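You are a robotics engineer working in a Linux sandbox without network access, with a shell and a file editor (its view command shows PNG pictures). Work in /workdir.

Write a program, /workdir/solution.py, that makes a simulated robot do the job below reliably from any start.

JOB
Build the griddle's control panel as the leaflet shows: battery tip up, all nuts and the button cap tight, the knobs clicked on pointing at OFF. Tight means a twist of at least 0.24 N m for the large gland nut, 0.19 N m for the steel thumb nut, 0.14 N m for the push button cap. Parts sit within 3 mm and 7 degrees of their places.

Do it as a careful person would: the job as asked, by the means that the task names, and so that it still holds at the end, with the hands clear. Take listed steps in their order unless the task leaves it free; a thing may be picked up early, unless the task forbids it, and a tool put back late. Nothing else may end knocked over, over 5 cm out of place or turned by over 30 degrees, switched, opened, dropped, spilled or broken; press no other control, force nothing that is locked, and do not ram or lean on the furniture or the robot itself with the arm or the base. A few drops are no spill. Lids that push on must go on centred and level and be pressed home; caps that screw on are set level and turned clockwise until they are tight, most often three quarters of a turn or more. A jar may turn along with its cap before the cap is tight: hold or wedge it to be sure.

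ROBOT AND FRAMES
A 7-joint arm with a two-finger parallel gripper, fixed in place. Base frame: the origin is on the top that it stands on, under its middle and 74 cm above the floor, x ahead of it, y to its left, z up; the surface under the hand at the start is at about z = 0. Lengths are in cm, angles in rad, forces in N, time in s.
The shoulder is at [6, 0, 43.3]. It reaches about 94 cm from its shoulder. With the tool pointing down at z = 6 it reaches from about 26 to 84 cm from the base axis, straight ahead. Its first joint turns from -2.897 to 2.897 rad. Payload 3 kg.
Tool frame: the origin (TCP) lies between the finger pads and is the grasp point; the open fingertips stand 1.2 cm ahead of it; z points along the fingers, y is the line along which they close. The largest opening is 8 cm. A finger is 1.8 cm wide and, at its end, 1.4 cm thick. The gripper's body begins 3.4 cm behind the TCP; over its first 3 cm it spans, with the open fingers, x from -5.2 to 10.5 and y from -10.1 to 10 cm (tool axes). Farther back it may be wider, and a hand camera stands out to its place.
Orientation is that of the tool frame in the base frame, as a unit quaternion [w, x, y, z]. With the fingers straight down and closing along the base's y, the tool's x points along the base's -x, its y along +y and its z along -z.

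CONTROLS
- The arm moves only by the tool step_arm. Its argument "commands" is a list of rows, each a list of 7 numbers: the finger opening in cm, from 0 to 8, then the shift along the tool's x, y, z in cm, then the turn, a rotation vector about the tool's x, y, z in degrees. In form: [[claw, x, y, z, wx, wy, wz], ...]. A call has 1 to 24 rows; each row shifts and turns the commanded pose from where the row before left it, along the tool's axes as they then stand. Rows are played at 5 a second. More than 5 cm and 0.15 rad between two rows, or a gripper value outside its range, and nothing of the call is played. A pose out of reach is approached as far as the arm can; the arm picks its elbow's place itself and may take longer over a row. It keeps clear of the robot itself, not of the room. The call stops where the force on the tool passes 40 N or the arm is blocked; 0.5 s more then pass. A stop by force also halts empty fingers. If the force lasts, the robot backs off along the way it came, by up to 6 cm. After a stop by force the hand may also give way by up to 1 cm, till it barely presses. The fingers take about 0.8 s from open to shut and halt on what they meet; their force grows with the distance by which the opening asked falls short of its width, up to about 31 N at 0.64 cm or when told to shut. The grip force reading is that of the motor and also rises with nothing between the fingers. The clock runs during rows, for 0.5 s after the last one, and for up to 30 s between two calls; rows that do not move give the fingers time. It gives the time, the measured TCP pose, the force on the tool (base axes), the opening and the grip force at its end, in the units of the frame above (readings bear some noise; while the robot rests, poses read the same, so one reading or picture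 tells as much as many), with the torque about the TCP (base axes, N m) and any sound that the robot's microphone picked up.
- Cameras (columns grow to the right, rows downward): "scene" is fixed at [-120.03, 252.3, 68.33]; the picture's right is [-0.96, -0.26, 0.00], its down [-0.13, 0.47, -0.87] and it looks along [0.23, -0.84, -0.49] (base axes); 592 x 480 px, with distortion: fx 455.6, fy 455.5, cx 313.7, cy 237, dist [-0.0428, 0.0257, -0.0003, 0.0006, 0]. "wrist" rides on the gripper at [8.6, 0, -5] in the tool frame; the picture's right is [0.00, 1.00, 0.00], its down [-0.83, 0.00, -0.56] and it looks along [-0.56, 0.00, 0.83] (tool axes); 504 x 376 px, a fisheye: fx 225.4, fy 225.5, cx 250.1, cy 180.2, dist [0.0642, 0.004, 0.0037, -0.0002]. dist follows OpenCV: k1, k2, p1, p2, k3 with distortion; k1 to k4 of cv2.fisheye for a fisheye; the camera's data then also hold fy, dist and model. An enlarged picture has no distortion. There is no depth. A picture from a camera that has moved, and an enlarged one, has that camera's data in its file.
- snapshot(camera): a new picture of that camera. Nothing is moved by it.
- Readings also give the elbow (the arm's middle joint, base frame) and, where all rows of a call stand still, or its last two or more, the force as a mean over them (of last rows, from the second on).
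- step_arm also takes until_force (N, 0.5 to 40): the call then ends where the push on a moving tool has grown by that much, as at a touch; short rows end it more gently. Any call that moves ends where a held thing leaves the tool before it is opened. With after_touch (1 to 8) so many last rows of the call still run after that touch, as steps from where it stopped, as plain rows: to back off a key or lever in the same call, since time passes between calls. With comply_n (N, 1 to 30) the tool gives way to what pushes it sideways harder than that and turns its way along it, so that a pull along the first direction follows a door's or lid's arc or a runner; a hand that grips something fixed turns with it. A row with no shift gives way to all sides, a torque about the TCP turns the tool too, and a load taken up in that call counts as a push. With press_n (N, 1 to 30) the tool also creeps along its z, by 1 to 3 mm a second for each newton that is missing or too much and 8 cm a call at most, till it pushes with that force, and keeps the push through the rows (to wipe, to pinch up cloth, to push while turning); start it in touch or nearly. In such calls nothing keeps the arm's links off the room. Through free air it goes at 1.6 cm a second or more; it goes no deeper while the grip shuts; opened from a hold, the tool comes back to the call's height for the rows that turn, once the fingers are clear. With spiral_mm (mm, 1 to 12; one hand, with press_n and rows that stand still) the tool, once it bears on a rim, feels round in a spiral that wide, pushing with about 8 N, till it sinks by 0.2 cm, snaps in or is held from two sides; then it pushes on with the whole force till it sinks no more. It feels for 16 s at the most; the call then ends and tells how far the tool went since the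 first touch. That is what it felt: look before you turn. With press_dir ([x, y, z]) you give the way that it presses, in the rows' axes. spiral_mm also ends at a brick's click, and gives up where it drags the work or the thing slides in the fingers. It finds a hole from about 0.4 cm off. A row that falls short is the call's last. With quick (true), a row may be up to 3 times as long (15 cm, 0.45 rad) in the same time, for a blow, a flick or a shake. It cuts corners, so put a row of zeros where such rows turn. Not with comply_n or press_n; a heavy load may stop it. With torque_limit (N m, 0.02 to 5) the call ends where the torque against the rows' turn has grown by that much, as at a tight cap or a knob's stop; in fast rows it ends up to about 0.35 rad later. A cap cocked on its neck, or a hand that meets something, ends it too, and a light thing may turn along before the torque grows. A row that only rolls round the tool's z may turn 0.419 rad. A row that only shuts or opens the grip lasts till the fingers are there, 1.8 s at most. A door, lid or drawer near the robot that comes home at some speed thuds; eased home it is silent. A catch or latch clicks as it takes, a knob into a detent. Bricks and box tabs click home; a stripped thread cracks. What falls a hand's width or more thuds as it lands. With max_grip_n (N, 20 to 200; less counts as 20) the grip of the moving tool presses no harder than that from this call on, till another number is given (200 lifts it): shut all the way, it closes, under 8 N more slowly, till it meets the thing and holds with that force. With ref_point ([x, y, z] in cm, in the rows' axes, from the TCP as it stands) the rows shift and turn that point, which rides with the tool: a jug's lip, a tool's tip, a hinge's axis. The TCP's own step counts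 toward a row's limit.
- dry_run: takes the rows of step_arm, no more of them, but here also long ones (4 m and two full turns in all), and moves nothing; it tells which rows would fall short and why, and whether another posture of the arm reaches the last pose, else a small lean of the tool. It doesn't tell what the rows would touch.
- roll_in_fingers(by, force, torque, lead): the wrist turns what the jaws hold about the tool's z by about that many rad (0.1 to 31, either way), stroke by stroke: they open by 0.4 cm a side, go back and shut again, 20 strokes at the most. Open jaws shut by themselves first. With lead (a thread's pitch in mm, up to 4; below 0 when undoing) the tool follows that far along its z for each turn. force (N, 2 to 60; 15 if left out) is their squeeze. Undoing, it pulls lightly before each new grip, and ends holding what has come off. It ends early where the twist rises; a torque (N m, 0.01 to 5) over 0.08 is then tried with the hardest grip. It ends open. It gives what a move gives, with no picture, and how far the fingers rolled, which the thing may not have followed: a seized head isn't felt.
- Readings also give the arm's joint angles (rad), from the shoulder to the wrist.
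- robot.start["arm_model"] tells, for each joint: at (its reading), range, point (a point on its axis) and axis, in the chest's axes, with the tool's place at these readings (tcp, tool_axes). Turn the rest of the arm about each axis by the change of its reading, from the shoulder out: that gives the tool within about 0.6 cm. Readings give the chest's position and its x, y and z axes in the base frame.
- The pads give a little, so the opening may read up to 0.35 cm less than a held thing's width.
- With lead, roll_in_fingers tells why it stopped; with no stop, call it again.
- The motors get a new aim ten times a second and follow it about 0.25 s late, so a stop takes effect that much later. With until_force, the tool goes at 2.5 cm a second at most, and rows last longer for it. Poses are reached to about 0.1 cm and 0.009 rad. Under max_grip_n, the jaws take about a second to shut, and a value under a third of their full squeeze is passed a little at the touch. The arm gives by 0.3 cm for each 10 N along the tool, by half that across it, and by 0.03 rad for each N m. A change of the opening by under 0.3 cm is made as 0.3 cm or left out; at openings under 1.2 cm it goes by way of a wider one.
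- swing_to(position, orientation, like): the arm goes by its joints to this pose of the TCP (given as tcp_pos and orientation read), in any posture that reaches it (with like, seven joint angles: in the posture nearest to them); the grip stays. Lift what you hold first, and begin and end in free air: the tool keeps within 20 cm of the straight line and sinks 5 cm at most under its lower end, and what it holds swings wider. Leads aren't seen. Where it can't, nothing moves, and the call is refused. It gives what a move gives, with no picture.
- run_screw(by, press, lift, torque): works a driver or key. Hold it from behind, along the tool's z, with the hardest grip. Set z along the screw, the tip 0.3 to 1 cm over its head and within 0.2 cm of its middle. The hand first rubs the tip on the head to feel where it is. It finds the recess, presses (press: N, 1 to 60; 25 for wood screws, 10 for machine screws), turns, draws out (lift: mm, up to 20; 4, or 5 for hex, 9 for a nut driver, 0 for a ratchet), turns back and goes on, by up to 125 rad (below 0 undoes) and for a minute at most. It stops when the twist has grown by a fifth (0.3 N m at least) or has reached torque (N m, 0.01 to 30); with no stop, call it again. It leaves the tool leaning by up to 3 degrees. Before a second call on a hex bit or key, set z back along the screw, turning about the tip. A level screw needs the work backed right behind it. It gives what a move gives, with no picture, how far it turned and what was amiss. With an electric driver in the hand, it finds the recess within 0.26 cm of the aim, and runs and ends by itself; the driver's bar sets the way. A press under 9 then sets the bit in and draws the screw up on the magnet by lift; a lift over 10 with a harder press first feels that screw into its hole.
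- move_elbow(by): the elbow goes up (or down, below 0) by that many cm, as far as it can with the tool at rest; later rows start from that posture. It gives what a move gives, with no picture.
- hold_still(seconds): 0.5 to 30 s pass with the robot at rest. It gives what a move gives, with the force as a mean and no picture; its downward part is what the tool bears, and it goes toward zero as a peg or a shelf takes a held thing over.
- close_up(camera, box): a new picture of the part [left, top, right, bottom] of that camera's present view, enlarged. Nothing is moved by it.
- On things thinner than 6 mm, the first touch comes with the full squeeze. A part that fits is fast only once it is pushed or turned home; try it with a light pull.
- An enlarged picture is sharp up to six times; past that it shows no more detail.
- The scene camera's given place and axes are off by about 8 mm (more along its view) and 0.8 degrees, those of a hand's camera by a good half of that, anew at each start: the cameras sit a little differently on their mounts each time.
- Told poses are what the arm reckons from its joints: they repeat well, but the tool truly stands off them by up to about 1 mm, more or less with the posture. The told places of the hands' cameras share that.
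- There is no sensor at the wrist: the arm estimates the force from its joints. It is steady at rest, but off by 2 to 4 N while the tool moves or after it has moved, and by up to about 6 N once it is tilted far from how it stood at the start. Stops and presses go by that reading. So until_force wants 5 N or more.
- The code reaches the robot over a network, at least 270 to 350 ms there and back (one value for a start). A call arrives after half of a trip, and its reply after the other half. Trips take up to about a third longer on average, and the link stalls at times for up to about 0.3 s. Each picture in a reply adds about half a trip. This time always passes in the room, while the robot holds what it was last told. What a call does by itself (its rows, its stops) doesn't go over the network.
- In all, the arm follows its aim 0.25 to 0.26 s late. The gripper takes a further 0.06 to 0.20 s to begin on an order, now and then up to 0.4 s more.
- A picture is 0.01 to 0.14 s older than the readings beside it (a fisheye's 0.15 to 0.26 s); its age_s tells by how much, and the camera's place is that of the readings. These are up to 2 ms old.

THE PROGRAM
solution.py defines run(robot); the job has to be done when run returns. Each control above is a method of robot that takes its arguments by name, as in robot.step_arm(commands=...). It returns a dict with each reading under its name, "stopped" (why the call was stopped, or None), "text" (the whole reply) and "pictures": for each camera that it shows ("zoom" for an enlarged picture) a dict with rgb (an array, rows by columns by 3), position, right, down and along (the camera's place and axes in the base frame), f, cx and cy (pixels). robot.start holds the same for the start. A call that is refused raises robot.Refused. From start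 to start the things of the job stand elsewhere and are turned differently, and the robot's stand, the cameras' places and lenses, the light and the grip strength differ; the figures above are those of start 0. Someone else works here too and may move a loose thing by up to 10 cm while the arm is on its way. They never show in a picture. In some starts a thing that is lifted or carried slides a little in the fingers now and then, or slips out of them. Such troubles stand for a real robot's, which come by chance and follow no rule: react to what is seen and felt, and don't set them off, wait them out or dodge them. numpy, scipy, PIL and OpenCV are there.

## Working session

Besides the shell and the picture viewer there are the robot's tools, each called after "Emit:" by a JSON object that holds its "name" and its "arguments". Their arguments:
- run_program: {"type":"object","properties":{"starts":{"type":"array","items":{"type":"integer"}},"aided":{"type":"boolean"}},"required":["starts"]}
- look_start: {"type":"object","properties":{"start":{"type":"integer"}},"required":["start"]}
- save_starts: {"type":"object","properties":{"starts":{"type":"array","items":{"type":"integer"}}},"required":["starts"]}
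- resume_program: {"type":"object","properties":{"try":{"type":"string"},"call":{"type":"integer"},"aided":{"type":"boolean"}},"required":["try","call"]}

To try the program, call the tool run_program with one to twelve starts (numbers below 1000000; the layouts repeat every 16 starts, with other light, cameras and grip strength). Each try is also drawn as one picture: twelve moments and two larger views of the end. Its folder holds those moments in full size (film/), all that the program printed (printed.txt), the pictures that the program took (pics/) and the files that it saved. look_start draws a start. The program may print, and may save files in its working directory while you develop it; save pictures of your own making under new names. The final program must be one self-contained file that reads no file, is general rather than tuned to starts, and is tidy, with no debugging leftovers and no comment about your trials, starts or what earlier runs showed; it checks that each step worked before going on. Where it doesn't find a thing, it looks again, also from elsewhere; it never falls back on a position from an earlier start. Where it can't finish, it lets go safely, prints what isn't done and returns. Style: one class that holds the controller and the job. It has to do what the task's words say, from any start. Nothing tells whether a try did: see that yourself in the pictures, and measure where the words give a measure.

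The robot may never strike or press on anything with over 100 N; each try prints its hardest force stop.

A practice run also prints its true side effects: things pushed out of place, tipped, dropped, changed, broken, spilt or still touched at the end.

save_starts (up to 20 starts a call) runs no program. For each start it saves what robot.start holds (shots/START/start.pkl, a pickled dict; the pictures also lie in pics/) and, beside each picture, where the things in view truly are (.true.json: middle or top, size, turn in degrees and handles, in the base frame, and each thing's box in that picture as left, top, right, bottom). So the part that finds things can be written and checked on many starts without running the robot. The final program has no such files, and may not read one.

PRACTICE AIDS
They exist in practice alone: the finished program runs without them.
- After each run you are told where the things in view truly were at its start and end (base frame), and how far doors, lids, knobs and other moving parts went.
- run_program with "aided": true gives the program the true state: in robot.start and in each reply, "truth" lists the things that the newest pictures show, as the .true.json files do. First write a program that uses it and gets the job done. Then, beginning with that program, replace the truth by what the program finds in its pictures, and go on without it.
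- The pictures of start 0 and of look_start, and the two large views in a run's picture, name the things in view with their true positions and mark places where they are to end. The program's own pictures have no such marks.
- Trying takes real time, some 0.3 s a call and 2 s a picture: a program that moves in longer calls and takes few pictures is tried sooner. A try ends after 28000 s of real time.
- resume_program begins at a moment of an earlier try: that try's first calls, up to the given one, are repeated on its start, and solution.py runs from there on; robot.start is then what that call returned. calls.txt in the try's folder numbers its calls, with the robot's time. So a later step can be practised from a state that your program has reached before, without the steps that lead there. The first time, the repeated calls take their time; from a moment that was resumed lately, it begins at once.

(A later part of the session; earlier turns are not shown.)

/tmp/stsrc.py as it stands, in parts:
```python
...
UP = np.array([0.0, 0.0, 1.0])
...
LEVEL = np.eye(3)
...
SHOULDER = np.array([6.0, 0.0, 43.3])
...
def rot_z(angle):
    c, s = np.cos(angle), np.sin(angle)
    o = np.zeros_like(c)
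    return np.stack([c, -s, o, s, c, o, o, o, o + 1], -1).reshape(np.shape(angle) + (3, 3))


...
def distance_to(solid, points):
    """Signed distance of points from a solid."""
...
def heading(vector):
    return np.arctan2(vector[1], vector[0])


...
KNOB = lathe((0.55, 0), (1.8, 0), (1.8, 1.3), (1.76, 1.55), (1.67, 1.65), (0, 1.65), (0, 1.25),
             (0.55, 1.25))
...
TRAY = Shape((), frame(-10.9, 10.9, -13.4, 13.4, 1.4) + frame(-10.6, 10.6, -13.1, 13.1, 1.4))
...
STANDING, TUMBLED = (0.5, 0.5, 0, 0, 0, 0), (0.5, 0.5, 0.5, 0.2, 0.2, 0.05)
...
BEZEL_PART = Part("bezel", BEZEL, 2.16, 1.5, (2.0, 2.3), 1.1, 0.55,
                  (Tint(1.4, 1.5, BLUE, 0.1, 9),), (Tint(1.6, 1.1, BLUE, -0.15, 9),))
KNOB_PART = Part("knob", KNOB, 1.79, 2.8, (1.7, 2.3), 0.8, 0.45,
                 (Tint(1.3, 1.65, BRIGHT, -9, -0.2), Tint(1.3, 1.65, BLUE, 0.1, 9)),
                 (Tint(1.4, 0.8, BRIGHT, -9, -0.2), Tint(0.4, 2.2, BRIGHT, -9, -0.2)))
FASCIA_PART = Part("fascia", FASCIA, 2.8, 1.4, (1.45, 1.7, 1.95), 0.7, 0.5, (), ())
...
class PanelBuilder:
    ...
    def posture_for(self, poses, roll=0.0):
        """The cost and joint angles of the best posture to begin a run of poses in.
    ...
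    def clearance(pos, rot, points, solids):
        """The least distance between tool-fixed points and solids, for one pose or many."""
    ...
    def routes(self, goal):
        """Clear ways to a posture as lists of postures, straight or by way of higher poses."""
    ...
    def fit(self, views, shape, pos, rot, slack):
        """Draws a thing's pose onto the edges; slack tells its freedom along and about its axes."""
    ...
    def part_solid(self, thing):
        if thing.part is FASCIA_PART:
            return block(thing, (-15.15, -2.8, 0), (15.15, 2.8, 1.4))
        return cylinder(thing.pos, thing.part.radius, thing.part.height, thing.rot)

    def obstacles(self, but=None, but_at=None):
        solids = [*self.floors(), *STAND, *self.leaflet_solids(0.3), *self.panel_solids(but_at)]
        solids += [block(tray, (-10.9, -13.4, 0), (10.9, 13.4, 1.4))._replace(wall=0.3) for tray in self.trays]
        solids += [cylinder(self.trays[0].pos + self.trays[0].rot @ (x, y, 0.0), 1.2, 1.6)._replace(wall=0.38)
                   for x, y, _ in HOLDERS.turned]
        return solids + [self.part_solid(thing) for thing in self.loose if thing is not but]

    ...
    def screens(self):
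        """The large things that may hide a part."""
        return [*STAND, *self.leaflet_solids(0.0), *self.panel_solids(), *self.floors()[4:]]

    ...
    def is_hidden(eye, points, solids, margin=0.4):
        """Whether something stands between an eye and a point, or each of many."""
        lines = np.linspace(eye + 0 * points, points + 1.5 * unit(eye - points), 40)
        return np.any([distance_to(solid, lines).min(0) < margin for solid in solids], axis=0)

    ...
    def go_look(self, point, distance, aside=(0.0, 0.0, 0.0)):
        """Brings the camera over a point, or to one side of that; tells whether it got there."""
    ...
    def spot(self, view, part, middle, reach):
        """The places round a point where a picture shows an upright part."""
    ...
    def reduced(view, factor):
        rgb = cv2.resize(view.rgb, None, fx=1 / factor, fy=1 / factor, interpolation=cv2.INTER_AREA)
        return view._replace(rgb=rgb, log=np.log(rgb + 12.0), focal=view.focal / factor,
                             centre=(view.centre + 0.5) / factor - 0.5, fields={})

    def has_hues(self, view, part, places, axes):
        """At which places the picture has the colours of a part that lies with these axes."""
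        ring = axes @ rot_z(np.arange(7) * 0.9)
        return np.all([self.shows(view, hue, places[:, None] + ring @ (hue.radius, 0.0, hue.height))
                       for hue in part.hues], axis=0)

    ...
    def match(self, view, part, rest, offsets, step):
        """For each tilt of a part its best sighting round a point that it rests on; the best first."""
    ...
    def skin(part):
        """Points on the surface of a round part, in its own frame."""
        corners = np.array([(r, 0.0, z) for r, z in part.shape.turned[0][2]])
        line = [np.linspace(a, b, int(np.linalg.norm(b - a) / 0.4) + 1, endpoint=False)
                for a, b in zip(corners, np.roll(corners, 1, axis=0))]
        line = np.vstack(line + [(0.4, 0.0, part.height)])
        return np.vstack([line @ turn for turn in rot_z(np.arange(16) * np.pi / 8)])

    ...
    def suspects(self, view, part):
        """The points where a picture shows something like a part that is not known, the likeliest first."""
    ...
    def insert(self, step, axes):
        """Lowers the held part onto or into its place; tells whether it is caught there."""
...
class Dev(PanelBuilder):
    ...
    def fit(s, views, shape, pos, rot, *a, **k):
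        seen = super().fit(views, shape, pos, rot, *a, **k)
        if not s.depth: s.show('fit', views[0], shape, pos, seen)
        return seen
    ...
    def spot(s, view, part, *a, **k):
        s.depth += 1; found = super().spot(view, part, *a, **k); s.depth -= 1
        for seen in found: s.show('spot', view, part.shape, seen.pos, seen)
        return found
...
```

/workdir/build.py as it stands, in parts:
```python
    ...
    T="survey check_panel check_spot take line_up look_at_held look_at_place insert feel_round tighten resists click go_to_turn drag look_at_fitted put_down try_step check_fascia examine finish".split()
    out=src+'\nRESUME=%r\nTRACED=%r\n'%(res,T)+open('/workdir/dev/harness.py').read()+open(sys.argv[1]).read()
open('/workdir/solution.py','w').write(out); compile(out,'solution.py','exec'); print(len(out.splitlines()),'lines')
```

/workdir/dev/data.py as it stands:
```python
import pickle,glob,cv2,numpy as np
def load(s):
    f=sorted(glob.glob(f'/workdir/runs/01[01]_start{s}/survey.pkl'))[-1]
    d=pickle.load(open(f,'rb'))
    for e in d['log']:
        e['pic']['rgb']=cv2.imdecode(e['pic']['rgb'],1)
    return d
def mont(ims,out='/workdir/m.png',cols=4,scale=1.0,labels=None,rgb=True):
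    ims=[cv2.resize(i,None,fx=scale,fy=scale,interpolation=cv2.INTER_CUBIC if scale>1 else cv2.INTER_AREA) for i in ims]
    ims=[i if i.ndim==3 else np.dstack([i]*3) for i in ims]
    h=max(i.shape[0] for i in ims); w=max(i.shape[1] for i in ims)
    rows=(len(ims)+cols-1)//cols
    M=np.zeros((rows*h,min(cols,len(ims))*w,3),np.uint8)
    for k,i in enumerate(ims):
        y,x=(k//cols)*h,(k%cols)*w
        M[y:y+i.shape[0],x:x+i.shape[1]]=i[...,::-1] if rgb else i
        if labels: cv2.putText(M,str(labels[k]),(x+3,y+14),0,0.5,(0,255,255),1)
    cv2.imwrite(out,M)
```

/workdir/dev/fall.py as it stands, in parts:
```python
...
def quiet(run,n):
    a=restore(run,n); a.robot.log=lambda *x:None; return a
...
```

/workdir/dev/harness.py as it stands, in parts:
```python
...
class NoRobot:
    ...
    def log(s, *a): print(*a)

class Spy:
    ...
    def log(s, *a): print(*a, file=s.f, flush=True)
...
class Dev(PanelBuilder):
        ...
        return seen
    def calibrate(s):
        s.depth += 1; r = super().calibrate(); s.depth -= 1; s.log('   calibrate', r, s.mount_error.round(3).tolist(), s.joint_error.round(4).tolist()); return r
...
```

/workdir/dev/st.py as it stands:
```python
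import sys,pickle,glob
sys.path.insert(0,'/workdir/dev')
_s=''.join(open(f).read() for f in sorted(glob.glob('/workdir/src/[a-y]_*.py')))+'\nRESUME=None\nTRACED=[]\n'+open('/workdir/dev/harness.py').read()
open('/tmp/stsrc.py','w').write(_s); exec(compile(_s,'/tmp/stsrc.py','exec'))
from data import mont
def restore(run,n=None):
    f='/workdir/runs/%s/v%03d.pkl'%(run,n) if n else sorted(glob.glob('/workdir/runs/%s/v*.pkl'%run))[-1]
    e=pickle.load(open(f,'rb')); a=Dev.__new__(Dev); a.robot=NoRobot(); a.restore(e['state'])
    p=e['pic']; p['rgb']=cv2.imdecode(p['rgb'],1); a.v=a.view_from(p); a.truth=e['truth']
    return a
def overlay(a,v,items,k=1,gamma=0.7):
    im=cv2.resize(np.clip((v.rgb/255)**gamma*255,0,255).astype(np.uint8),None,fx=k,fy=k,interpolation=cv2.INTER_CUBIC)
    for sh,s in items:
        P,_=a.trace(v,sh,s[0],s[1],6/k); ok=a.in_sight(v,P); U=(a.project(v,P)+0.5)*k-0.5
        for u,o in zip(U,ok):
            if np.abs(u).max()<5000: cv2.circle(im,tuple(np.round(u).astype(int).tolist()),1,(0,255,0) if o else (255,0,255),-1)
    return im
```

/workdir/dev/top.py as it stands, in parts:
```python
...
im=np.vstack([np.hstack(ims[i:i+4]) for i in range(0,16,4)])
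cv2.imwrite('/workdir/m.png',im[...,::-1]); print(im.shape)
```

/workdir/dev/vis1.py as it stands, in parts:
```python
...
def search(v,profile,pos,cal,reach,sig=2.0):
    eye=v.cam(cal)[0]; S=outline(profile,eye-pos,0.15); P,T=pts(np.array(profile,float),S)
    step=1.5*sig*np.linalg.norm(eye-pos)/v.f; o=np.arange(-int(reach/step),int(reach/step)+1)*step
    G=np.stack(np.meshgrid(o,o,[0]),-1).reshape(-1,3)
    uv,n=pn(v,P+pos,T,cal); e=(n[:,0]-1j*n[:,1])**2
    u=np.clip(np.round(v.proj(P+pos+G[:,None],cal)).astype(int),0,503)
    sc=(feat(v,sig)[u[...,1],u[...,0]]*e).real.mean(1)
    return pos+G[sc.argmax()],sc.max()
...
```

```bash
cd /workdir; python - <<'E'
s=open('dev/harness.py').read()
s=s.replace("    def calibrate(s):","""    def suspects(s, view, part):
        s.depth += 1; found = super().suspects(view, part); s.depth -= 1
        s.log('     SUSPECTS', part.name, view.fields.get('n'), [m.round(1).tolist() for m in found[:4]]); return found
    def calibrate(s):""")
open('dev/harness.py','w').write(s)
E
cat > dev/sg.sh <<'E'
#!/bin/bash
# sg.sh RUN part-name [width] : the recovery of one part
awk "/CHECKPOINT.*dropped $2/,/STORY $2/" /workdir/runs/$1/log.txt | grep -v "swing\|REFUSED\|stock\|TRAY\|check_spot\|examine\|LIE\|vNone\| spot " | sed -e "s/ cpu [0-9.]*//" -e "s/array//g" -e "s/STOP in row \([0-9]*\).*/STOP \1/" -e "s/ Tz [-0-9.]*//" -e "s/ step / /" | cut -c1-${3:-130}
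E
chmod +x dev/sg.sh; dev/sg.sh 030_start6 thumb | head -75
```

```text
CHECKPOINT 356 dropped thumb nut
     lie THUMB_NUT v363 s0.72 18.97 -22.04 0.98 d -0.02 0.03 0.02 yaw -148.2 tilt 46.6
KNOWN thumb nut [ 18.5 -22.2   1.5] t47 truth [18.5, -22.3, 1.4] t46
> take ('thumb nut', ([ 18.97, -22.04,   0.98])) ('thumb nut', 13.5)
> drag ('thumb nut', ([ 18.97, -22.04,   0.98]))
     locate THUMB_NUT v368 s0.69 18.98 -22.01 0.91 d 0.01 0.03 -0.07 yaw -148.2 tilt 46.6
  #369 t869 until=7.0 11r c0.0 [0.03 -0.01 5.46 0d] > 19.12 -21.76 5.62 F -2 0 -0.5 w0.00  
  #370 t873 until=6.0 22r c0.0 [0.03 -0.01 2.12 0d] > 19.12 -21.81 3.94 F -2 -0 1.0 w0.00 STOP 19
  #371 t877 until=12.0 16r c0.0 [1.34 -4.30 0.01 0d] > 16.21 -25.25 3.94 F 0 1 -0.8 w0.00  
  #372 t879 5r c0.0 [-0.00 -0.00 -7.25 0d] > 16.35 -25.31 11.17 F -2 0 -1.5 w0.00  
< drag None 
< take False 
     lie THUMB_NUT v378 s0.70 16.24 -24.48 1.90 d 0.04 -0.02 -0.00 yaw 180.0 tilt 179.6
KNOWN thumb nut [ 16.2 -24.5   1.1] t180 truth [16.2, -24.5, 1.2] t180
> take ('thumb nut', ([ 16.24, -24.48,   1.9 ])) ('thumb nut', 13.5)
     locate THUMB_NUT v384 s0.50 16.21 -24.43 1.88 d -0.03 0.05 -0.02 yaw 180.0 tilt 179.6
  #385 t926 until=7.0 16r c3.0 [0.03 0.00 7.70 0d] > 16.27 -24.49 3.64 F -3 1 1.5 w3.00  
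  #386 t928 until=7.0 6r c3.0 [0.25 -0.04 1.78 -0d] > 16.22 -24.52 1.76 F -2 -1 0.1 w3.00  
  #387 t929 1r c0.0 [0.00 0.00 0.00 0d] > 16.21 -24.52 1.76 F -2 -1 -0.2 w2.28  
  #388 t931 6r c0.0 [-0.36 0.02 -10.30 -0d] > 16.53 -23.41 11.98 F -2 1 -1.4 w2.28  
< take True ('held', ([-0.  ,  0.01, -0.14]), ([ 0.16, -0.  ,  0.99]))
> put_down
  #392 t945 until=7.0 17r c0.0 [-6.53 0.00 4.65 0d] > 76.31 -19.78 4.20 F -2 -1 1.6 w2.28  
  #393 t950 until=6.0 23r c0.0 [-1.83 0.05 1.39 -0d] > 76.29 -19.81 2.01 F -3 0 3.8 w2.28  
  #394 t952 1r c3.3 [0.00 0.00 0.00 0d] > 76.28 -19.80 1.94 F -2 -1 1.3 w3.36  
  #395 t954 7r c3.3 [8.31 0.02 -5.99 -0d] > 76.26 -19.78 12.16 F -3 -2 0.7 w3.36  
< put_down True 
     lie THUMB_NUT v403 s0.70 76.15 -21.66 1.91 d 0.09 0.02 0.01 yaw 180.0 tilt 178.9
KNOWN thumb nut [ 76.2 -21.7   1.2] t179 truth [76.2, -21.7, 1.2] t180
> take ('thumb nut', ([ 76.15, -21.66,   1.91])) ('thumb nut', 13.5)
> drag ('thumb nut', ([ 76.15, -21.66,   1.91]))
     locate THUMB_NUT v408 s0.56 76.15 -21.70 1.94 d -0.00 -0.04 0.04 yaw 180.0 tilt 178.9
  #409 t997 until=7.0 13r c0.0 [0.06 -0.05 6.45 -0d] > 76.19 -21.71 4.73 F -2 -0 -0.4 w0.00  
  #410 t1001 until=6.0 22r c0.0 [0.03 -0.04 2.18 -0d] > 76.21 -21.69 3.10 F -2 1 -0.2 w0.00 STOP 19
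  #411 t1002 until=12.0 1r c0.0 [0.00 0.00 0.00 0d] > 76.22 -21.69 3.10 F -2 1 -0.5 w0.00  
  #412 t1004 5r c0.0 [-0.00 -0.00 -8.07 -0d] > 76.13 -21.70 11.07 F -2 -1 -1.4 w0.00  
< drag None 
< take False 
     lie THUMB_NUT v419 s0.59 76.08 -21.67 1.95 d -0.23 -0.00 0.05 yaw 180.0 tilt 179.0
KNOWN thumb nut [ 76.1 -21.7   1.2] t179 truth [76.2, -21.8, 1.2] t180
> take ('thumb nut', ([ 76.08, -21.67,   1.95])) ('thumb nut', 13.5)
     locate THUMB_NUT v424 s0.66 76.21 -21.74 1.92 d 0.13 -0.07 -0.03 yaw 180.0 tilt 179.0
  #425 t1046 until=7.0 16r c3.0 [-0.04 -0.05 7.68 0d] > 76.06 -21.78 3.57 F -1 0 0.1 w3.00  
  #426 t1048 until=7.0 6r c3.0 [0.24 -0.06 1.68 -0d] > 76.14 -21.58 1.93 F -1 -0 -0.2 w3.00  
  #427 t1050 1r c0.0 [0.00 0.00 0.00 0d] > 76.13 -21.59 1.93 F -1 -0 0.3 w2.28  
  #428 t1052 6r c0.0 [-0.36 0.09 -10.10 -0d] > 77.02 -22.35 11.82 F -1 0 -1.5 w2.28  
< take True ('held', ([-0.  ,  0.12,  0.  ]), ([ 0.16, -0.  ,  0.99]))
> put_down
  #432 t1064 until=7.0 17r c0.0 [-6.55 0.04 4.72 -0d] > 76.42 -19.71 4.00 F -4 -1 1.8 w2.28  
  #433 t1069 until=6.0 21r c0.0 [-1.69 0.05 1.24 0d] > 76.40 -19.72 2.02 F -4 -2 5.1 w2.28  
  #434 t1071 1r c3.3 [0.00 0.00 0.00 0d] > 76.39 -19.73 1.93 F -2 -1 1.1 w3.38  
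  #435 t1073 7r c3.3 [8.26 0.01 -6.07 -0d] > 76.36 -19.67 12.12 F -2 -1 1.2 w3.38  
< put_down True 
     lie THUMB_NUT v442 s0.55 76.19 -21.80 1.83 d -0.08 -0.06 -0.07 yaw 180.0 tilt 178.0
KNOWN thumb nut [ 76.2 -21.8   1.1] t178 truth [76.3, -21.9, 1.2] t180
> take ('thumb nut', ([ 76.19, -21.8 ,   1.83])) ('thumb nut', 13.5)
     locate THUMB_NUT v447 s0.51 76.25 -21.77 1.95 d 0.06 0.04 0.13 yaw 180.0 tilt 178.0
  #448 t1116 until=7.0 16r c3.0 [0.06 0.03 7.67 -0d] > 76.17 -21.87 3.54 F -2 1 0.1 w3.07  
  #449 t1118 until=7.0 6r c3.0 [0.07 -0.03 1.79 -0d] > 76.27 -21.81 1.73 F -1 -1 -1.4 w3.07  
  #450 t1119 1r c0.0 [0.00 0.00 0.00 0d] > 76.25 -21.79 1.70 F -1 -1 -1.3 w2.30  
  #451 t1121 6r c0.0 [-0.04 -0.01 -10.28 -0d] > 76.14 -21.76 11.91 F -2 -1 -1.2 w2.30  
< take True ('held', ([-0.07, -0.03, -0.1 ]), ([ 0.03, -0.  ,  1.  ]))
> put_down
  #455 t1135 until=7.0 16r c0.0 [-6.51 -0.05 4.61 -0d] > 76.14 -19.89 4.17 F -2 -0 1.8 w2.30  
  #456 t1140 until=6.0 22r c0.0 [-1.78 -0.08 1.27 0d] > 76.24 -19.90 2.09 F -3 -1 4.6 w2.30  
  #457 t1141 1r c3.3 [0.00 0.00 0.00 0d] > 76.21 -19.89 1.92 F -2 -1 2.2 w3.31  
  #458 t1143 6r c3.3 [8.32 -0.02 -6.00 -0d] > 76.20 -19.73 12.22 F -2 -2 1.1 w3.31  
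< put_down True 
     lie THUMB_NUT v466 s0.66 76.21 -21.39 1.92 d 0.10 0.07 0.02 yaw -180.0 tilt 179.8
KNOWN thumb nut [ 76.2 -21.4   1.2] t180 truth [76.3, -21.5, 1.2] t180
> take ('thumb nut', ([ 76.21, -21.39,   1.92])) ('thumb nut', 13.5)
> drag ('thumb nut', ([ 76.21, -21.39,   1.92]))
     locate THUMB_NUT v471 s0.71 76.12 -21.42 1.82 d -0.09 -0.03 -0.10 yaw -180.0 tilt 179.8
  #472 t1188 until=7.0 13r c0.0 [-0.00 -0.11 6.34 -0d] > 76.40 -21.47 4.79 F -2 -1 -0.6 w0.00  
  #473 t1193 until=6.0 23r c0.0 [-0.05 0.21 2.22 0d] > 76.18 -21.43 3.09 F -1 -0 1.1 w0.00 STOP 20
```

```bash
cd /workdir; for d in runs/01[6-9]* runs/02* runs/03*; do [ -f $d/log.txt ] || continue; n=$(grep -c "^SLIP" $d/log.txt); t=$(grep -c "^< take True" $d/log.txt); p=$(awk '/^> take/{p=$3" "$4} /^SLIP/{gsub(/[(\x27,]/,"",p); split(p,a," "); printf "%s@%s ", a[1], $NF}' $d/log.txt); echo -n "${d#runs/}:$n/$t $p| "; done | sed 's/_start/-/g' | fold -w 220
```

```text
016-0:0/2 | 016-1:0/2 | 016-11:0/2 | 016-14:0/1 | 016-5:0/2 | 016-9:0/1 | 017-0:0/0 | 017-1:0/0 | 017-2:0/0 | 017-3:0/0 | 017-4:0/0 | 017-5:0/0 | 017-6:0/0 | 017-7:0/0 | 018-10:0/0 | 018-11:0/0 | 018-12:0/0 | 018-13:0/0 
| 018-14:0/0 | 018-15:0/0 | 018-8:0/0 | 018-9:0/0 | 019-1:0/7 | 019-3:0/5 | 019-5:0/7 | 019-9:0/5 | 020-0:0/4 | 020-2:1/6 valve@14.43] | 020-6:0/15 | 020-8:2/12 valve@14.53] thumb@13.12] | 021-12:0/14 | 021-2:2/12 batter
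y@14.13] gland@9.84] | 021-5:0/13 | 021-6:0/13 | 022-16:0/16 | 022-19:0/0 | 022-20:1/16 valve@13.45] | 022-23:0/17 | 022-24:0/0 | 022-29:0/16 | 023-35:0/16 | 023-40:0/0 | 023-45:2/10 battery@14.56] battery@14.27] | 024-4
0:0/0 | 025-40:0/0 | 026-40:0/0 | 027-33:0/15 | 027-37:2/10 gland@9.18] fascia@15.26] | 027-40:0/16 | 027-43:1/20 thumb@14.57] | 028-1:0/14 | 028-10:1/14 battery@14.97] | 028-13:1/13 bezel@9.36] | 028-2:1/13 valve@14.91]
 | 028-4:0/14 | 028-7:0/15 | 029-50:0/16 | 029-53:0/16 | 029-54:0/15 | 029-57:0/16 | 029-60:0/15 | 029-63:0/16 | 030-11:0/15 | 030-3:3/18 gland@7.71] seal@9.48] bezel@15.91] | 030-6:0/21 | 030-8:0/15 | 
```

```bash
cd /workdir; dev/sg.sh 030_start3 valve | head -12; echo; dev/sg.sh 030_start8 seal | head -12; echo; dev/sg.sh 030_start11 bezel | head -24; echo;  dev/sg.sh 030_start11 thumb | head -10; echo; dev/sg.sh 030_start11 knob | head -12; echo; dev/sg.sh 030_start3 bezel | head -30
```

```text
CHECKPOINT 65 dropped valve spindle
     lie SPINDLE v71 s0.37 38.16 -0.44 1.79 d -2.49 -1.60 -0.34 yaw -147.3 tilt 65.0
     lie SPINDLE v75 s0.55 38.36 -0.46 2.03 d 0.18 0.07 -1.06 yaw -155.8 tilt 80.5
KNOWN valve spindle [35.  -2.   2.6] t80 truth [35.0, -2.0, 2.6] t80
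> take ('valve spindle', ([38.36, -0.46,  2.03])) ('valve spindle', 0.0)
> drag ('valve spindle', ([38.36, -0.46,  2.03]))
< drag None 
< take False 
KNOWN valve spindle [35.  -2.   2.6] t80 truth [35.0, -2.0, 2.6] t80
> take ('valve spindle', ([38.36, -0.46,  2.03])) ('valve spindle', 0.0)
> drag ('valve spindle', ([38.36, -0.46,  2.03]))
< drag None 

CHECKPOINT 168 dropped seal bush
     lie BUSH v174 s0.81 26.75 16.52 1.16 d -0.19 0.06 1.16 yaw 0.0 tilt 0.7
KNOWN seal bush [26.7 16.5  2. ] t0 truth [26.7, 16.5, 2.0] t0
> take ('seal bush', ([26.75, 16.53,  1.16])) ('seal bush', 0.0)
> drag ('seal bush', ([26.75, 16.53,  1.16]))
< drag None 
< take False 
KNOWN seal bush [26.7 16.5  2. ] t0 truth [26.7, 16.5, 2.0] t0
> take ('seal bush', ([26.75, 16.53,  1.16])) ('seal bush', 0.0)
> drag ('seal bush', ([26.75, 16.53,  1.16]))
< drag None 
< take False 

CHECKPOINT 533 dropped bezel
     lie BEZEL v540 s0.49 25.47 15.59 1.16 d 0.64 0.30 1.15 yaw -1.0 tilt 10.1
KNOWN bezel [25.6 15.5  1.9] t10 truth [25.5, 15.5, 2.0] t0
> take ('bezel', ([25.47, 15.59,  1.16])) ('bezel', 0.0)
> drag ('bezel', ([25.47, 15.59,  1.16]))
     locate BEZEL v546 s0.37 25.48 15.67 1.24 d 0.01 0.07 0.08 yaw -1.0 tilt 10.1
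  #547 t1362 until=7.0 11r c0.0 [-0.06 0.06 5.32 0d] > 24.06 16.38 5.90 F -3 0 0.1 w0.00  
  #548 t1367 until=6.0 23r c0.0 [0.06 -0.05 2.25 -0d] > 24.05 16.36 3.95 F -2 0 1.9 w0.00 STOP 22
  #549 t1368 until=12.0 1r c0.0 [0.00 0.00 0.00 0d] > 24.05 16.36 3.95 F -2 -0 1.8 w0.00  
  #550 t1370 5r c0.0 [-0.01 -0.00 -7.25 0d] > 24.06 16.37 11.15 F -1 0 0.1 w0.00  
< drag None 
< take False 
     lie BEZEL v557 s0.70 25.62 15.58 1.23 d 0.07 0.32 1.23 yaw 0.0 tilt 0.8
KNOWN bezel [25.6 15.6  2. ] t0 truth [25.5, 15.5, 2.0] t0
> take ('bezel', ([25.62, 15.57,  1.23])) ('bezel', 0.0)
> drag ('bezel', ([25.62, 15.57,  1.23]))
< drag None 
< take False 
KNOWN bezel [25.6 15.6  2. ] t0 truth [25.5, 15.5, 2.0] t0
> take ('bezel', ([25.62, 15.57,  1.23])) ('bezel', 0.0)
> drag ('bezel', ([25.62, 15.57,  1.23]))
< drag None 
< take False 
KNOWN bezel [25.6 15.6  2. ] t0 truth [25.5, 15.5, 2.0] t0

CHECKPOINT 583 dropped thumb nut
     lie THUMB_NUT v591 s0.17 13.09 -1.96 1.56 d -0.34 1.34 0.19 yaw 180.0 tilt 112.7
     lie THUMB_NUT v593 s0.55 23.03 1.09 1.11 d -0.11 0.10 0.02 yaw -54.9 tilt 90.1
KNOWN thumb nut [23.   1.8  1.1] t90 truth [22.9, 1.8, 1.1] t90
> take ('thumb nut', ([23.03,  1.09,  1.11])) ('thumb nut', -13.5)
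> drag ('thumb nut', ([23.03,  1.09,  1.11]))
< drag None 
< take False 
KNOWN thumb nut [23.   1.8  1.1] t90 truth [22.9, 1.8, 1.1] t90
> take ('thumb nut', ([23.03,  1.09,  1.11])) ('thumb nut', -13.5)

CHECKPOINT 223 dropped knob
     lie KNOB v231 s0.35 29.00 1.14 0.92 d 0.18 -0.20 0.89 yaw 90.0 tilt 12.8
     lie KNOB v236 s0.26 26.84 16.61 4.47 d -1.69 -0.35 2.14 yaw -0.3 tilt 72.3
     lie KNOB v241 s0.26 28.05 0.70 3.41 d 0.05 0.13 2.24 yaw 51.4 tilt 66.8
     lie KNOB v245 s0.16 11.41 -10.13 2.10 d -1.79 -0.98 -0.89 yaw 179.9 tilt 114.0
     lie KNOB v251 s0.38 28.90 1.29 1.02 d 0.49 -0.07 1.01 yaw -0.3 tilt 8.2
     lie KNOB v256 s0.28 28.81 19.92 4.93 d -0.12 1.26 1.81 yaw 0.6 tilt 89.4
     lie KNOB v260 s0.30 28.82 13.92 5.40 d -0.08 1.55 2.38 yaw -0.1 tilt 89.4
     lie KNOB v264 s0.26 29.38 2.06 2.08 d 0.01 -0.45 0.90 yaw -128.7 tilt 69.8
     lie KNOB v272 s0.23 29.34 2.00 2.14 d -0.65 -1.08 1.24 yaw -128.6 tilt 69.0
     lie KNOB v276 s0.30 29.45 1.74 4.41 d -0.32 0.58 1.47 yaw 49.1 tilt 130.9
     lie KNOB v281 s0.25 27.28 16.65 5.13 d -1.80 -0.24 0.84 yaw -120.1 tilt 156.2

CHECKPOINT 491 dropped bezel
     lie BEZEL v499 s0.75 21.94 -18.54 2.34 d -0.04 0.03 -0.20 yaw 35.7 tilt 149.0
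KNOWN bezel [ 21.7 -18.8   1.7] t149 truth [21.6, -18.8, 1.7] t149
> take ('bezel', ([ 21.94, -18.54,   2.34])) ('bezel', 0.0)
     locate BEZEL v510 s0.65 21.95 -18.57 2.36 d 0.00 -0.04 0.01 yaw 35.7 tilt 149.0
  #511 t1386 until=7.0 22r c5.0 [-0.02 -0.04 10.96 0d] > 21.71 -19.09 3.93 F 4 -0 1.5 w5.00  
  #512 t1388 until=7.0 6r c5.0 [-1.16 0.14 1.18 -0d] > 21.58 -19.06 2.30 F -0 1 4.6 w5.00  
  #513 t1390 1r c0.0 [0.00 0.00 0.00 0d] > 21.57 -19.04 2.32 F 0 -1 2.9 w4.11  
  #514 t1392 7r c0.0 [1.64 -0.27 -12.77 0d] > 18.55 -26.03 12.67 F 3 1 1.6 w4.11  
< take True ('held', ([0.42, 0.07, 0.34]), ([-0.95, -0.  ,  0.3 ]))
> put_down
  #516 t1400 swin  > 43.10 -5.77 15.94 F 2 -4 2.9 w0.00 STOP  thing left the tool; the commanded pose is now the  {'heard': 'thud'
SLIP at [43.07 -5.69 15.91]
     lie BEZEL v522 s0.24 28.99 -8.86 5.90 d -1.75 2.03 2.26 yaw -44.9 tilt 111.2
     lie BEZEL v527 s0.20 36.10 -5.90 5.50 d 0.45 0.72 2.10 yaw -55.2 tilt 93.3
     lie BEZEL v533 s0.18 21.07 -18.20 2.88 d -0.83 -1.30 0.75 yaw 41.1 tilt 90.7
     lie BEZEL v538 s0.41 43.55 9.32 2.46 d 0.39 1.04 -0.84 yaw 41.6 tilt 91.2
     lie BEZEL v544 s0.23 31.19 -8.13 4.54 d -0.93 0.12 1.29 yaw 133.9 tilt 90.1
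     lie BEZEL v548 s0.24 38.79 -15.18 3.61 d 1.05 0.12 1.46 yaw -38.4 tilt 90.4
     lie BEZEL v555 s0.17 -0.06 -24.91 2.45 d -1.07 1.01 -0.11 yaw 107.5 tilt 89.9
     lie BEZEL v561 s0.14 23.77 -14.42 5.03 d 1.36 0.65 2.09 yaw -53.2 tilt 86.8
     lie BEZEL v565 s0.09 10.49 -35.49 1.50 d -1.34 -1.55 -0.40 yaw 107.9 tilt 23.0
     lie BEZEL v572 s0.22 35.79 -6.19 5.60 d 0.35 0.66 2.25 yaw -55.5 tilt 91.4
     lie BEZEL v576 s0.13 38.15 -15.44 3.36 d 0.45 -0.18 1.28 yaw -54.8 tilt 94.2
     lie BEZEL v582 s0.39 43.48 9.44 2.20 d 0.48 0.30 -1.10 yaw 41.5 tilt 91.1
     lie BEZEL v586 s0.26 38.46 -15.04 3.85 d -0.67 -1.13 1.67 yaw -53.5 tilt 95.9
     lie BEZEL v592 s0.15 22.55 -4.96 3.89 d -1.18 0.04 0.50 yaw -40.7 tilt 91.4
     lie BEZEL v598 s0.17 28.61 -9.15 4.65 d -1.70 0.34 1.49 yaw -45.0 tilt 68.0
     lie BEZEL v602 s0.18 16.56 -41.27 2.63 d 1.07 -1.34 0.43 yaw -45.0 tilt 66.3
     lie BEZEL v606 s0.18 8.51 -36.87 1.75 d -0.93 0.40 -0.42 yaw -135.0 tilt 67.3
```

```bash
cd /workdir; cat > dev/pics.py <<'E'
"""pics.py RUN:N ... -> m.png"""
import sys; sys.path.insert(0,'/workdir/dev')
from st import *
ims=[]
for x in sys.argv[1:]:
    r,n=x.split(':'); a=restore(r.replace('-','_start'),int(n)); im=np.clip((a.v.rgb/255)**0.7*255,0,255).astype(np.uint8)
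    im=cv2.resize(im,(420,int(420*im.shape[0]/im.shape[1])),interpolation=cv2.INTER_AREA); im=np.pad(im,((0,max(0,420-im.shape[0])),(0,0),(0,0)))[:420]
    cv2.putText(im,x,(4,14),0,0.5,(255,255,0),1); ims.append(im)
while len(ims)%3: ims.append(ims[0]*0)
cv2.imwrite('/workdir/m.png',np.vstack([np.hstack(ims[i:i+3]) for i in range(0,len(ims),3)])[...,::-1])
E
dev/sg.sh 030_start3 bezel | grep -c lie; awk '/SLIP at .43.07/,0' runs/030_start3/log.txt | grep "check_spot\|spot BEZ" | head -5; ls runs/030_start3/v5[12]*; python dev/pics.py 030-3:75 030-8:174 030-11:557 030-11:593 030-11:231 030-3:520
```

```text
32
> check_spot  bezel 
     spot BEZEL v520 s0.85 49.61 0.11 -0.00 d 0.00 0.00 0.00 yaw -0.0 tilt 0.0
< check_spot False cpu 37.1 
> check_spot  bezel 
     spot BEZEL v531 s0.97 49.51 0.13 -0.00 d 0.00 0.00 0.00 yaw 0.0 tilt 0.0
runs/030_start3/v510.pkl
runs/030_start3/v518.pkl
runs/030_start3/v520.pkl
runs/030_start3/v522.pkl
runs/030_start3/v524.pkl
runs/030_start3/v527.pkl
runs/030_start3/v529.pkl
```

View /workdir/m.png

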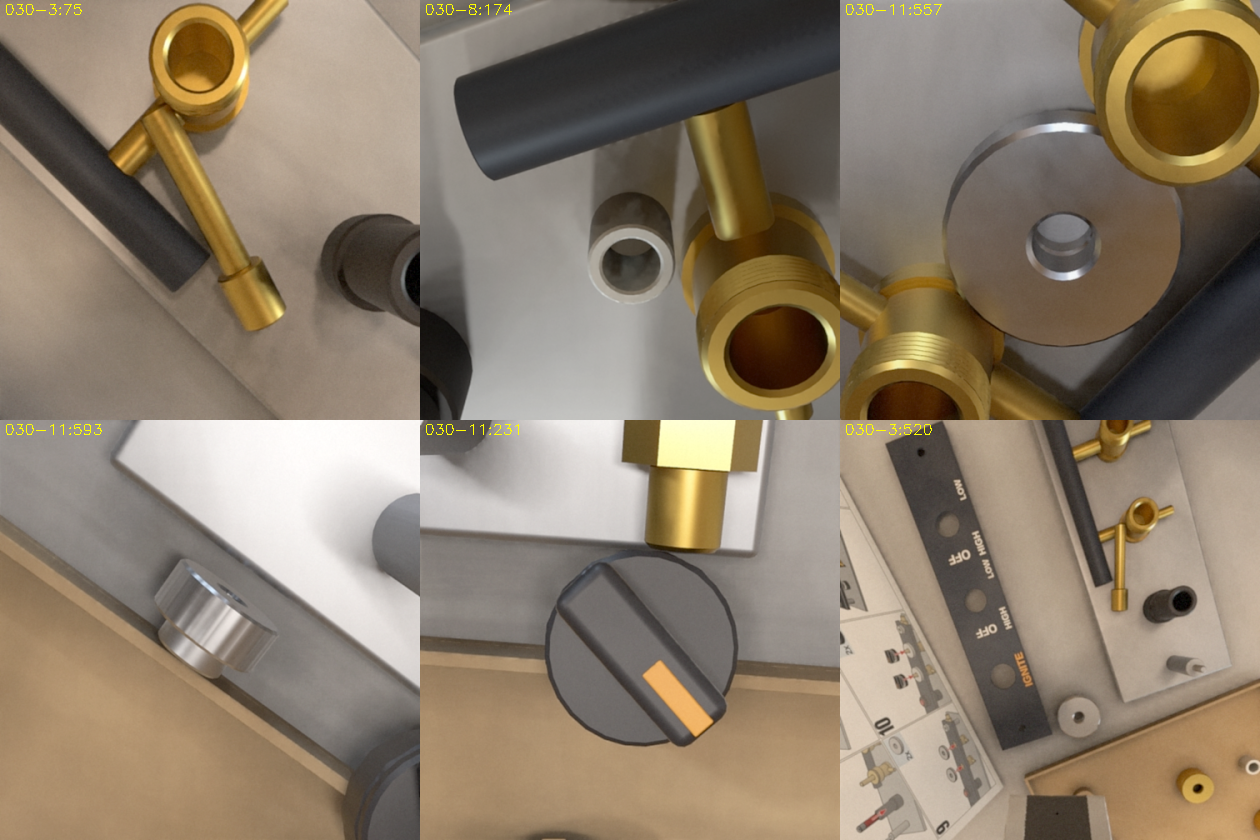

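```bash
cd /workdir; cat > /tmp/sl.py <<'E'
import glob,re,numpy as np
for f in sorted(glob.glob('/workdir/runs/0[23]*/log.txt')):
    L=open(f).read().split('\n'); pick=None; pan=None
    for i,l in enumerate(L):
        m=re.match(r"> take \('([a-z ]+)', array\(\[(.*?)\]\)",l)
        if m: pick=(m[1],np.array(eval('['+m[2]+']')))
        m=re.search(r"MANIFOLD v\S+ s\S+ (\S+) (\S+) .* yaw (\S+)",l)
        if m: pan=[float(x) for x in m.groups()]
        if l.startswith('SLIP'):
            p=np.array([float(x) for x in l[9:-1].split()]); c,s=np.cos(np.radians(pan[2])),np.sin(np.radians(pan[2])); R=np.array([[c,-s],[s,c]])
            loc=lambda q:((q[:2]-pan[:2])@R).round(0)
            nxt=[x for x in L[i:] if re.match(r"> take \('"+pick[0],x)][:1]
            q=nxt and np.array(eval('['+re.search(r"array\(\[(.*?)\]\)",nxt[0])[1]+']'))
            print(f.split('/')[-2],pick[0],'pick',loc(pick[1]),'slip',loc(p),p[2].round(),'next',len(nxt) and loc(q),L[i-1].split()[2][:5])
E
python /tmp/sl.py; python - <<'E'
import sys; sys.path.insert(0,'/workdir/dev')
from st import *
a=restore('030_start3',520); p=np.array([49.61,0.11,0])
print([(t.part.name,round(float(distance_to(a.part_solid(t),p+0.5*UP)),1)) for t in a.loose]); print([t for t in a.loose if t.part is FASCIA_PART][0][1:])
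E
```

```text
020_start2 valve spindle pick [-39.   2.] slip [-39.   2.] 14.0 next [-39.   2.] step
020_start8 valve spindle pick [-27.  12.] slip [-26.  12.] 15.0 next [-38.  12.] step
020_start8 thumb nut pick [-26.  -3.] slip [-1.  8.] 13.0 next 0 swin
021_start2 battery pick [-31.  11.] slip [-31.  11.] 14.0 next 0 step
021_start2 gland nut pick [-32. -16.] slip [-32. -16.] 10.0 next [-22.  -6.] step
022_start20 valve spindle pick [-38.  12.] slip [-38.  12.] 13.0 next [-38.  12.] step
023_start45 battery pick [-29.  14.] slip [-24.  11.] 15.0 next [-27.  13.] swin
023_start45 battery pick [-27.  13.] slip [-30.   4.] 14.0 next [-29.   8.] swin
027_start37 gland nut pick [-34.   4.] slip [-34.   4.] 9.0 next [-34.   4.] step
027_start37 fascia pick [-36. -16.] slip [-0.  9.] 15.0 next 0 swin
027_start43 thumb nut pick [22. -4.] slip [-10.   9.] 15.0 next [29. -5.] swin
028_start10 battery pick [-33.  17.] slip [-32.  16.] 15.0 next 0 swin
028_start13 bezel pick [35.  6.] slip [35.  6.] 9.0 next 0 step
028_start2 valve spindle pick [-27.   6.] slip [-27.   6.] 15.0 next [-39.   2.] step
030_start3 gland nut pick [-27.  -1.] slip [-29.   2.] 8.0 next [-27.  -0.] step
030_start3 seal bush pick [-29.   6.] slip [-29.   7.] 9.0 next [-29.   7.] step
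030_start3 bezel pick [17.  6.] slip [-7. 11.] 16.0 next 0 swin
[('fascia', 3.2), ('valve spindle', 11.2), ('battery', 29.7), ('seal bush', 22.0), ('gland nut', 23.2), ('valve spindle', 20.7), ('gland nut', 13.1), ('seal bush', 18.1), ('knob', 25.8), ('bezel', 47.8), ('knob', 39.0), ('thumb nut', 44.4), ('thumb nut', 37.3), ('button cap', 49.8)]
(array([ 42.54, -13.7 ,   0.  ]), array([[-0.77,  0.64, -0.  ],
       [-0.64, -0.77, -0.  ],
       [-0.  ,  0.  ,  1.  ]]))
```

```bash
cd /workdir; awk '/spot BEZEL v520/,/lie BEZEL v522/' runs/030_start3/log.txt | grep -v vNone | cut -c1-200 | head; python - <<'E'
import sys; sys.path.insert(0,'/workdir/dev')
from st import *
a=restore('030_start3',520); p=np.array([49.61,0.11,0.75]); sc=a.screens()
sides = 8.0 * rot_z(heading(SHOULDER - p) + np.array([0.0, 1.0, -1.0, 2.0, -2.0, 3.0]))[:, :, 0]
for s in (np.zeros(3),*sides):
    print(s.round(0),[i for i,x in enumerate(sc) if a.is_hidden(p+17*UP+s,p,[x],0.8)])
print(len(sc),sc[3:7])
E
```

```text
     spot BEZEL v520 s0.85 49.61 0.11 -0.00 d 0.00 0.00 0.00 yaw -0.0 tilt 0.0
> examine bezel 
< examine False cpu 0.9 
> examine bezel 
< examine False cpu 0.6 
> examine bezel 
  #521 swing 35.5 -12.4 12.0 [-0.4, 0.3, -0.0, 2.7, 0.0, 0.6, -0.0] 
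  #523 swing 23.6 -10.9 12.9 [-0.8, 0.4, -0.0, 2.7, -2.6, -0.3, -3.1] 
     LIE bezel [522, 524] [30.27, -10.37, 3.37]
     lie BEZEL v522 s0.24 28.99 -8.86 5.90 d -1.75 2.03 2.26 yaw -44.9 tilt 111.2
[0. 0. 0.] []
[-8. -0.  0.] []
[-4. -7.  0.] []
[-4.  7.  0.] []
[ 3. -7.  0.] []
[3. 7. 0.] []
[ 8. -1.  0.] []
17 [Solid(centre=array([ 52.1 , -24.35,  13.5 ]), half=array([21. ,  0.3, 15.5]), radius=0.0, axes=array([[-0.69,  0.62,  0.37],
       [-0.73, -0.59, -0.35],
       [ 0.  , -0.51,  0.86]]), wall=inf), Solid(centre=array([ 63.78, -35.36,   7.  ]), half=array([21., 16.,  7.]), radius=0.0, axes=array([[-0.69,  0.73,  0.  ],
       [-0.73, -0.69, -0.  ],
       [ 0.  , -0.  ,  1.  ]]), wall=inf), Solid(centre=array([ 66.33, -37.76,  13.25]), half=array([21.  , 12.5 , 13.25]), radius=0.0, axes=array([[-0.69,  0.73,  0.  ],
       [-0.73, -0.69, -0.  ],
       [ 0.  , -0.  ,  1.  ]]), wall=inf), Solid(centre=array([ 73.71, -51.01,  75.  ]), half=array([200.,  25., 125.]), radius=0.0, axes=array([[-0.75,  0.66, -0.  ],
       [-0.66, -0.75, -0.  ],
       [-0.  , -0.  ,  1.  ]]), wall=inf)]
```

```bash
cd /workdir; python - <<'E'
import sys; sys.path.insert(0,'/workdir/dev')
from st import *
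a=restore('030_start3',520); p=np.array([49.61,0.11,0.75])
def gb(options):
    R=[(round(c,1),round(float(a.posture_for(ps)[0]),1)) for c,ps in options]; print(len(options),R[:8])
    q=[a.posture_for(ps)[1] for c,ps in options]; q=[x for x in q if x is not None]
    print([next(a.routes(x),None) is not None for x in q[:5]])
a.go_to_best=gb
a.go_look(p,17.0); print(a.pos,a.width,a.held, a.panel_top)
print([ (s.pos, s.score) for s in a.spot(a.v,BEZEL_PART,np.array([43.07,-5.69,0]),20.0)])
E
grep -n "spot BEZEL v520" -B6 runs/030_start3/log.txt | cut -c1-150
```

```text
0 []
[]
[48.13 -3.43 27.63] 0.0 None 8.0
     spot BEZEL v0 s0.85 49.61 0.11 -0.00 d 0.00 0.00 0.00 yaw 0.0 tilt 0.0
[(array([49.61,  0.11, -0.  ]), np.float64(0.8546096103663946))]
1240-SLIP at [43.07 -5.69 15.91]
1241-  #517 swing 15.5 -33.6 27.6 [-1.3, -0.1, -0.0, 2.6, 0.0, 1.1, 0.0] 
1242-     locate TRAY v518 s0.81 13.72 -28.11 -0.00 d -0.08 0.17 -0.00 yaw -135.4 tilt 0.0
1243-   stock: fascia [ 42.5 -13.7   0. ]; valve spindle [38.4 -0.5  2. ]; battery [41.3 29.3  0. ]; seal bush [58.1 21.2  0.4]; gland nut [52.9 24.7 
1244-> check_spot  bezel 
1245-  #519 swing 48.2 -3.5 27.7 [-0.2, 0.1, 0.2, 2.4, -0.2, 1.1, -0.3] 
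1246:     spot BEZEL v520 s0.85 49.61 0.11 -0.00 d 0.00 0.00 0.00 yaw -0.0 tilt 0.0
```

```bash
cd /workdir; grep "LIE knob" runs/030_start11/log.txt | head -6 | tr '\n' ' '; python - <<'E'
import sys; sys.path.insert(0,'/workdir/dev')
from fall import *
A=[quiet('030_start11',n) for n in (231,233)]; a=A[0]; V=[x.v for x in A]
print([t for t in A[1].truth if 'knob' in t['name'] and 'tray' not in t['name']][-1])
fine=[a.reduced(v,max(0.025/(np.linalg.norm(v.pos-(28.9,1.6,2.8))/v.focal[0]),1)) for v in V]
s=a.fit(fine,KNOB,np.array([28.9,1.6,1.4]),LEVEL,TUMBLED); s=a.fit(fine,KNOB,*s[:2],TUMBLED); print(s.pos,s.rot[:,2],s.score,(s.pos-a.panel.pos)@a.panel.rot)
sol=a.obstacles(); print([(i,round(float(a.clearance(s.pos,s.rot,a.skin(KNOB_PART),[x])),2)) for i,x in enumerate(sol) if a.clearance(s.pos,s.rot,a.skin(KNOB_PART),[x])<0.3])
print([a.has_hues(v,KNOB_PART,s.pos[None],s.rot) for v in fine])
cv2.imwrite('m.png',np.hstack([overlay(a,v,[(KNOB,s)])[:400,:400] for v in fine])[...,::-1])
E
```

```text
     LIE knob [231, 233] [28.82, 1.65, 1.4]      LIE knob [236, 238] [29.85, 17.03, 2.76]      LIE knob [241, 243] [28.83, 1.56, 1.72]      LIE knob [245] [14.48, -9.18, 2.42]      LIE knob [251, 253] [28.47, 1.54, 1.4]      LIE knob [256, 258] [30.33, 18.66, 3.13] {'name': 'burner knob', 'centre': [28.9, 1.6, 2.8], 'size': [3.6, 3.5, 2.8], 'yaw': 136.0, 'tilt': 7, 'foot_top_z': [1.0, 4.5]}
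[28.98  1.58  1.39] [-0.04  0.02  1.  ] 0.4334113801546192 [17.46  3.87  1.39]
[(1, 0.13), (11, -0.62), (22, -0.04)]
[array([ True]), array([ True])]Traceback (most recent call last):
  File "<stdin>", line 9, in <module>
    return _nx.concatenate(arrs, 1, dtype=dtype, casting=casting)
           ~~~~~~~~~~~~~~~^^^^^^^^^^^^^^^^^^^^^^^^^^^^^^^^^^^^^^^
ValueError: all the input array dimensions except for the concatenation axis must match exactly, but along dimension 0, the array at index 0 has size 314 and the array at index 1 has size 400
```

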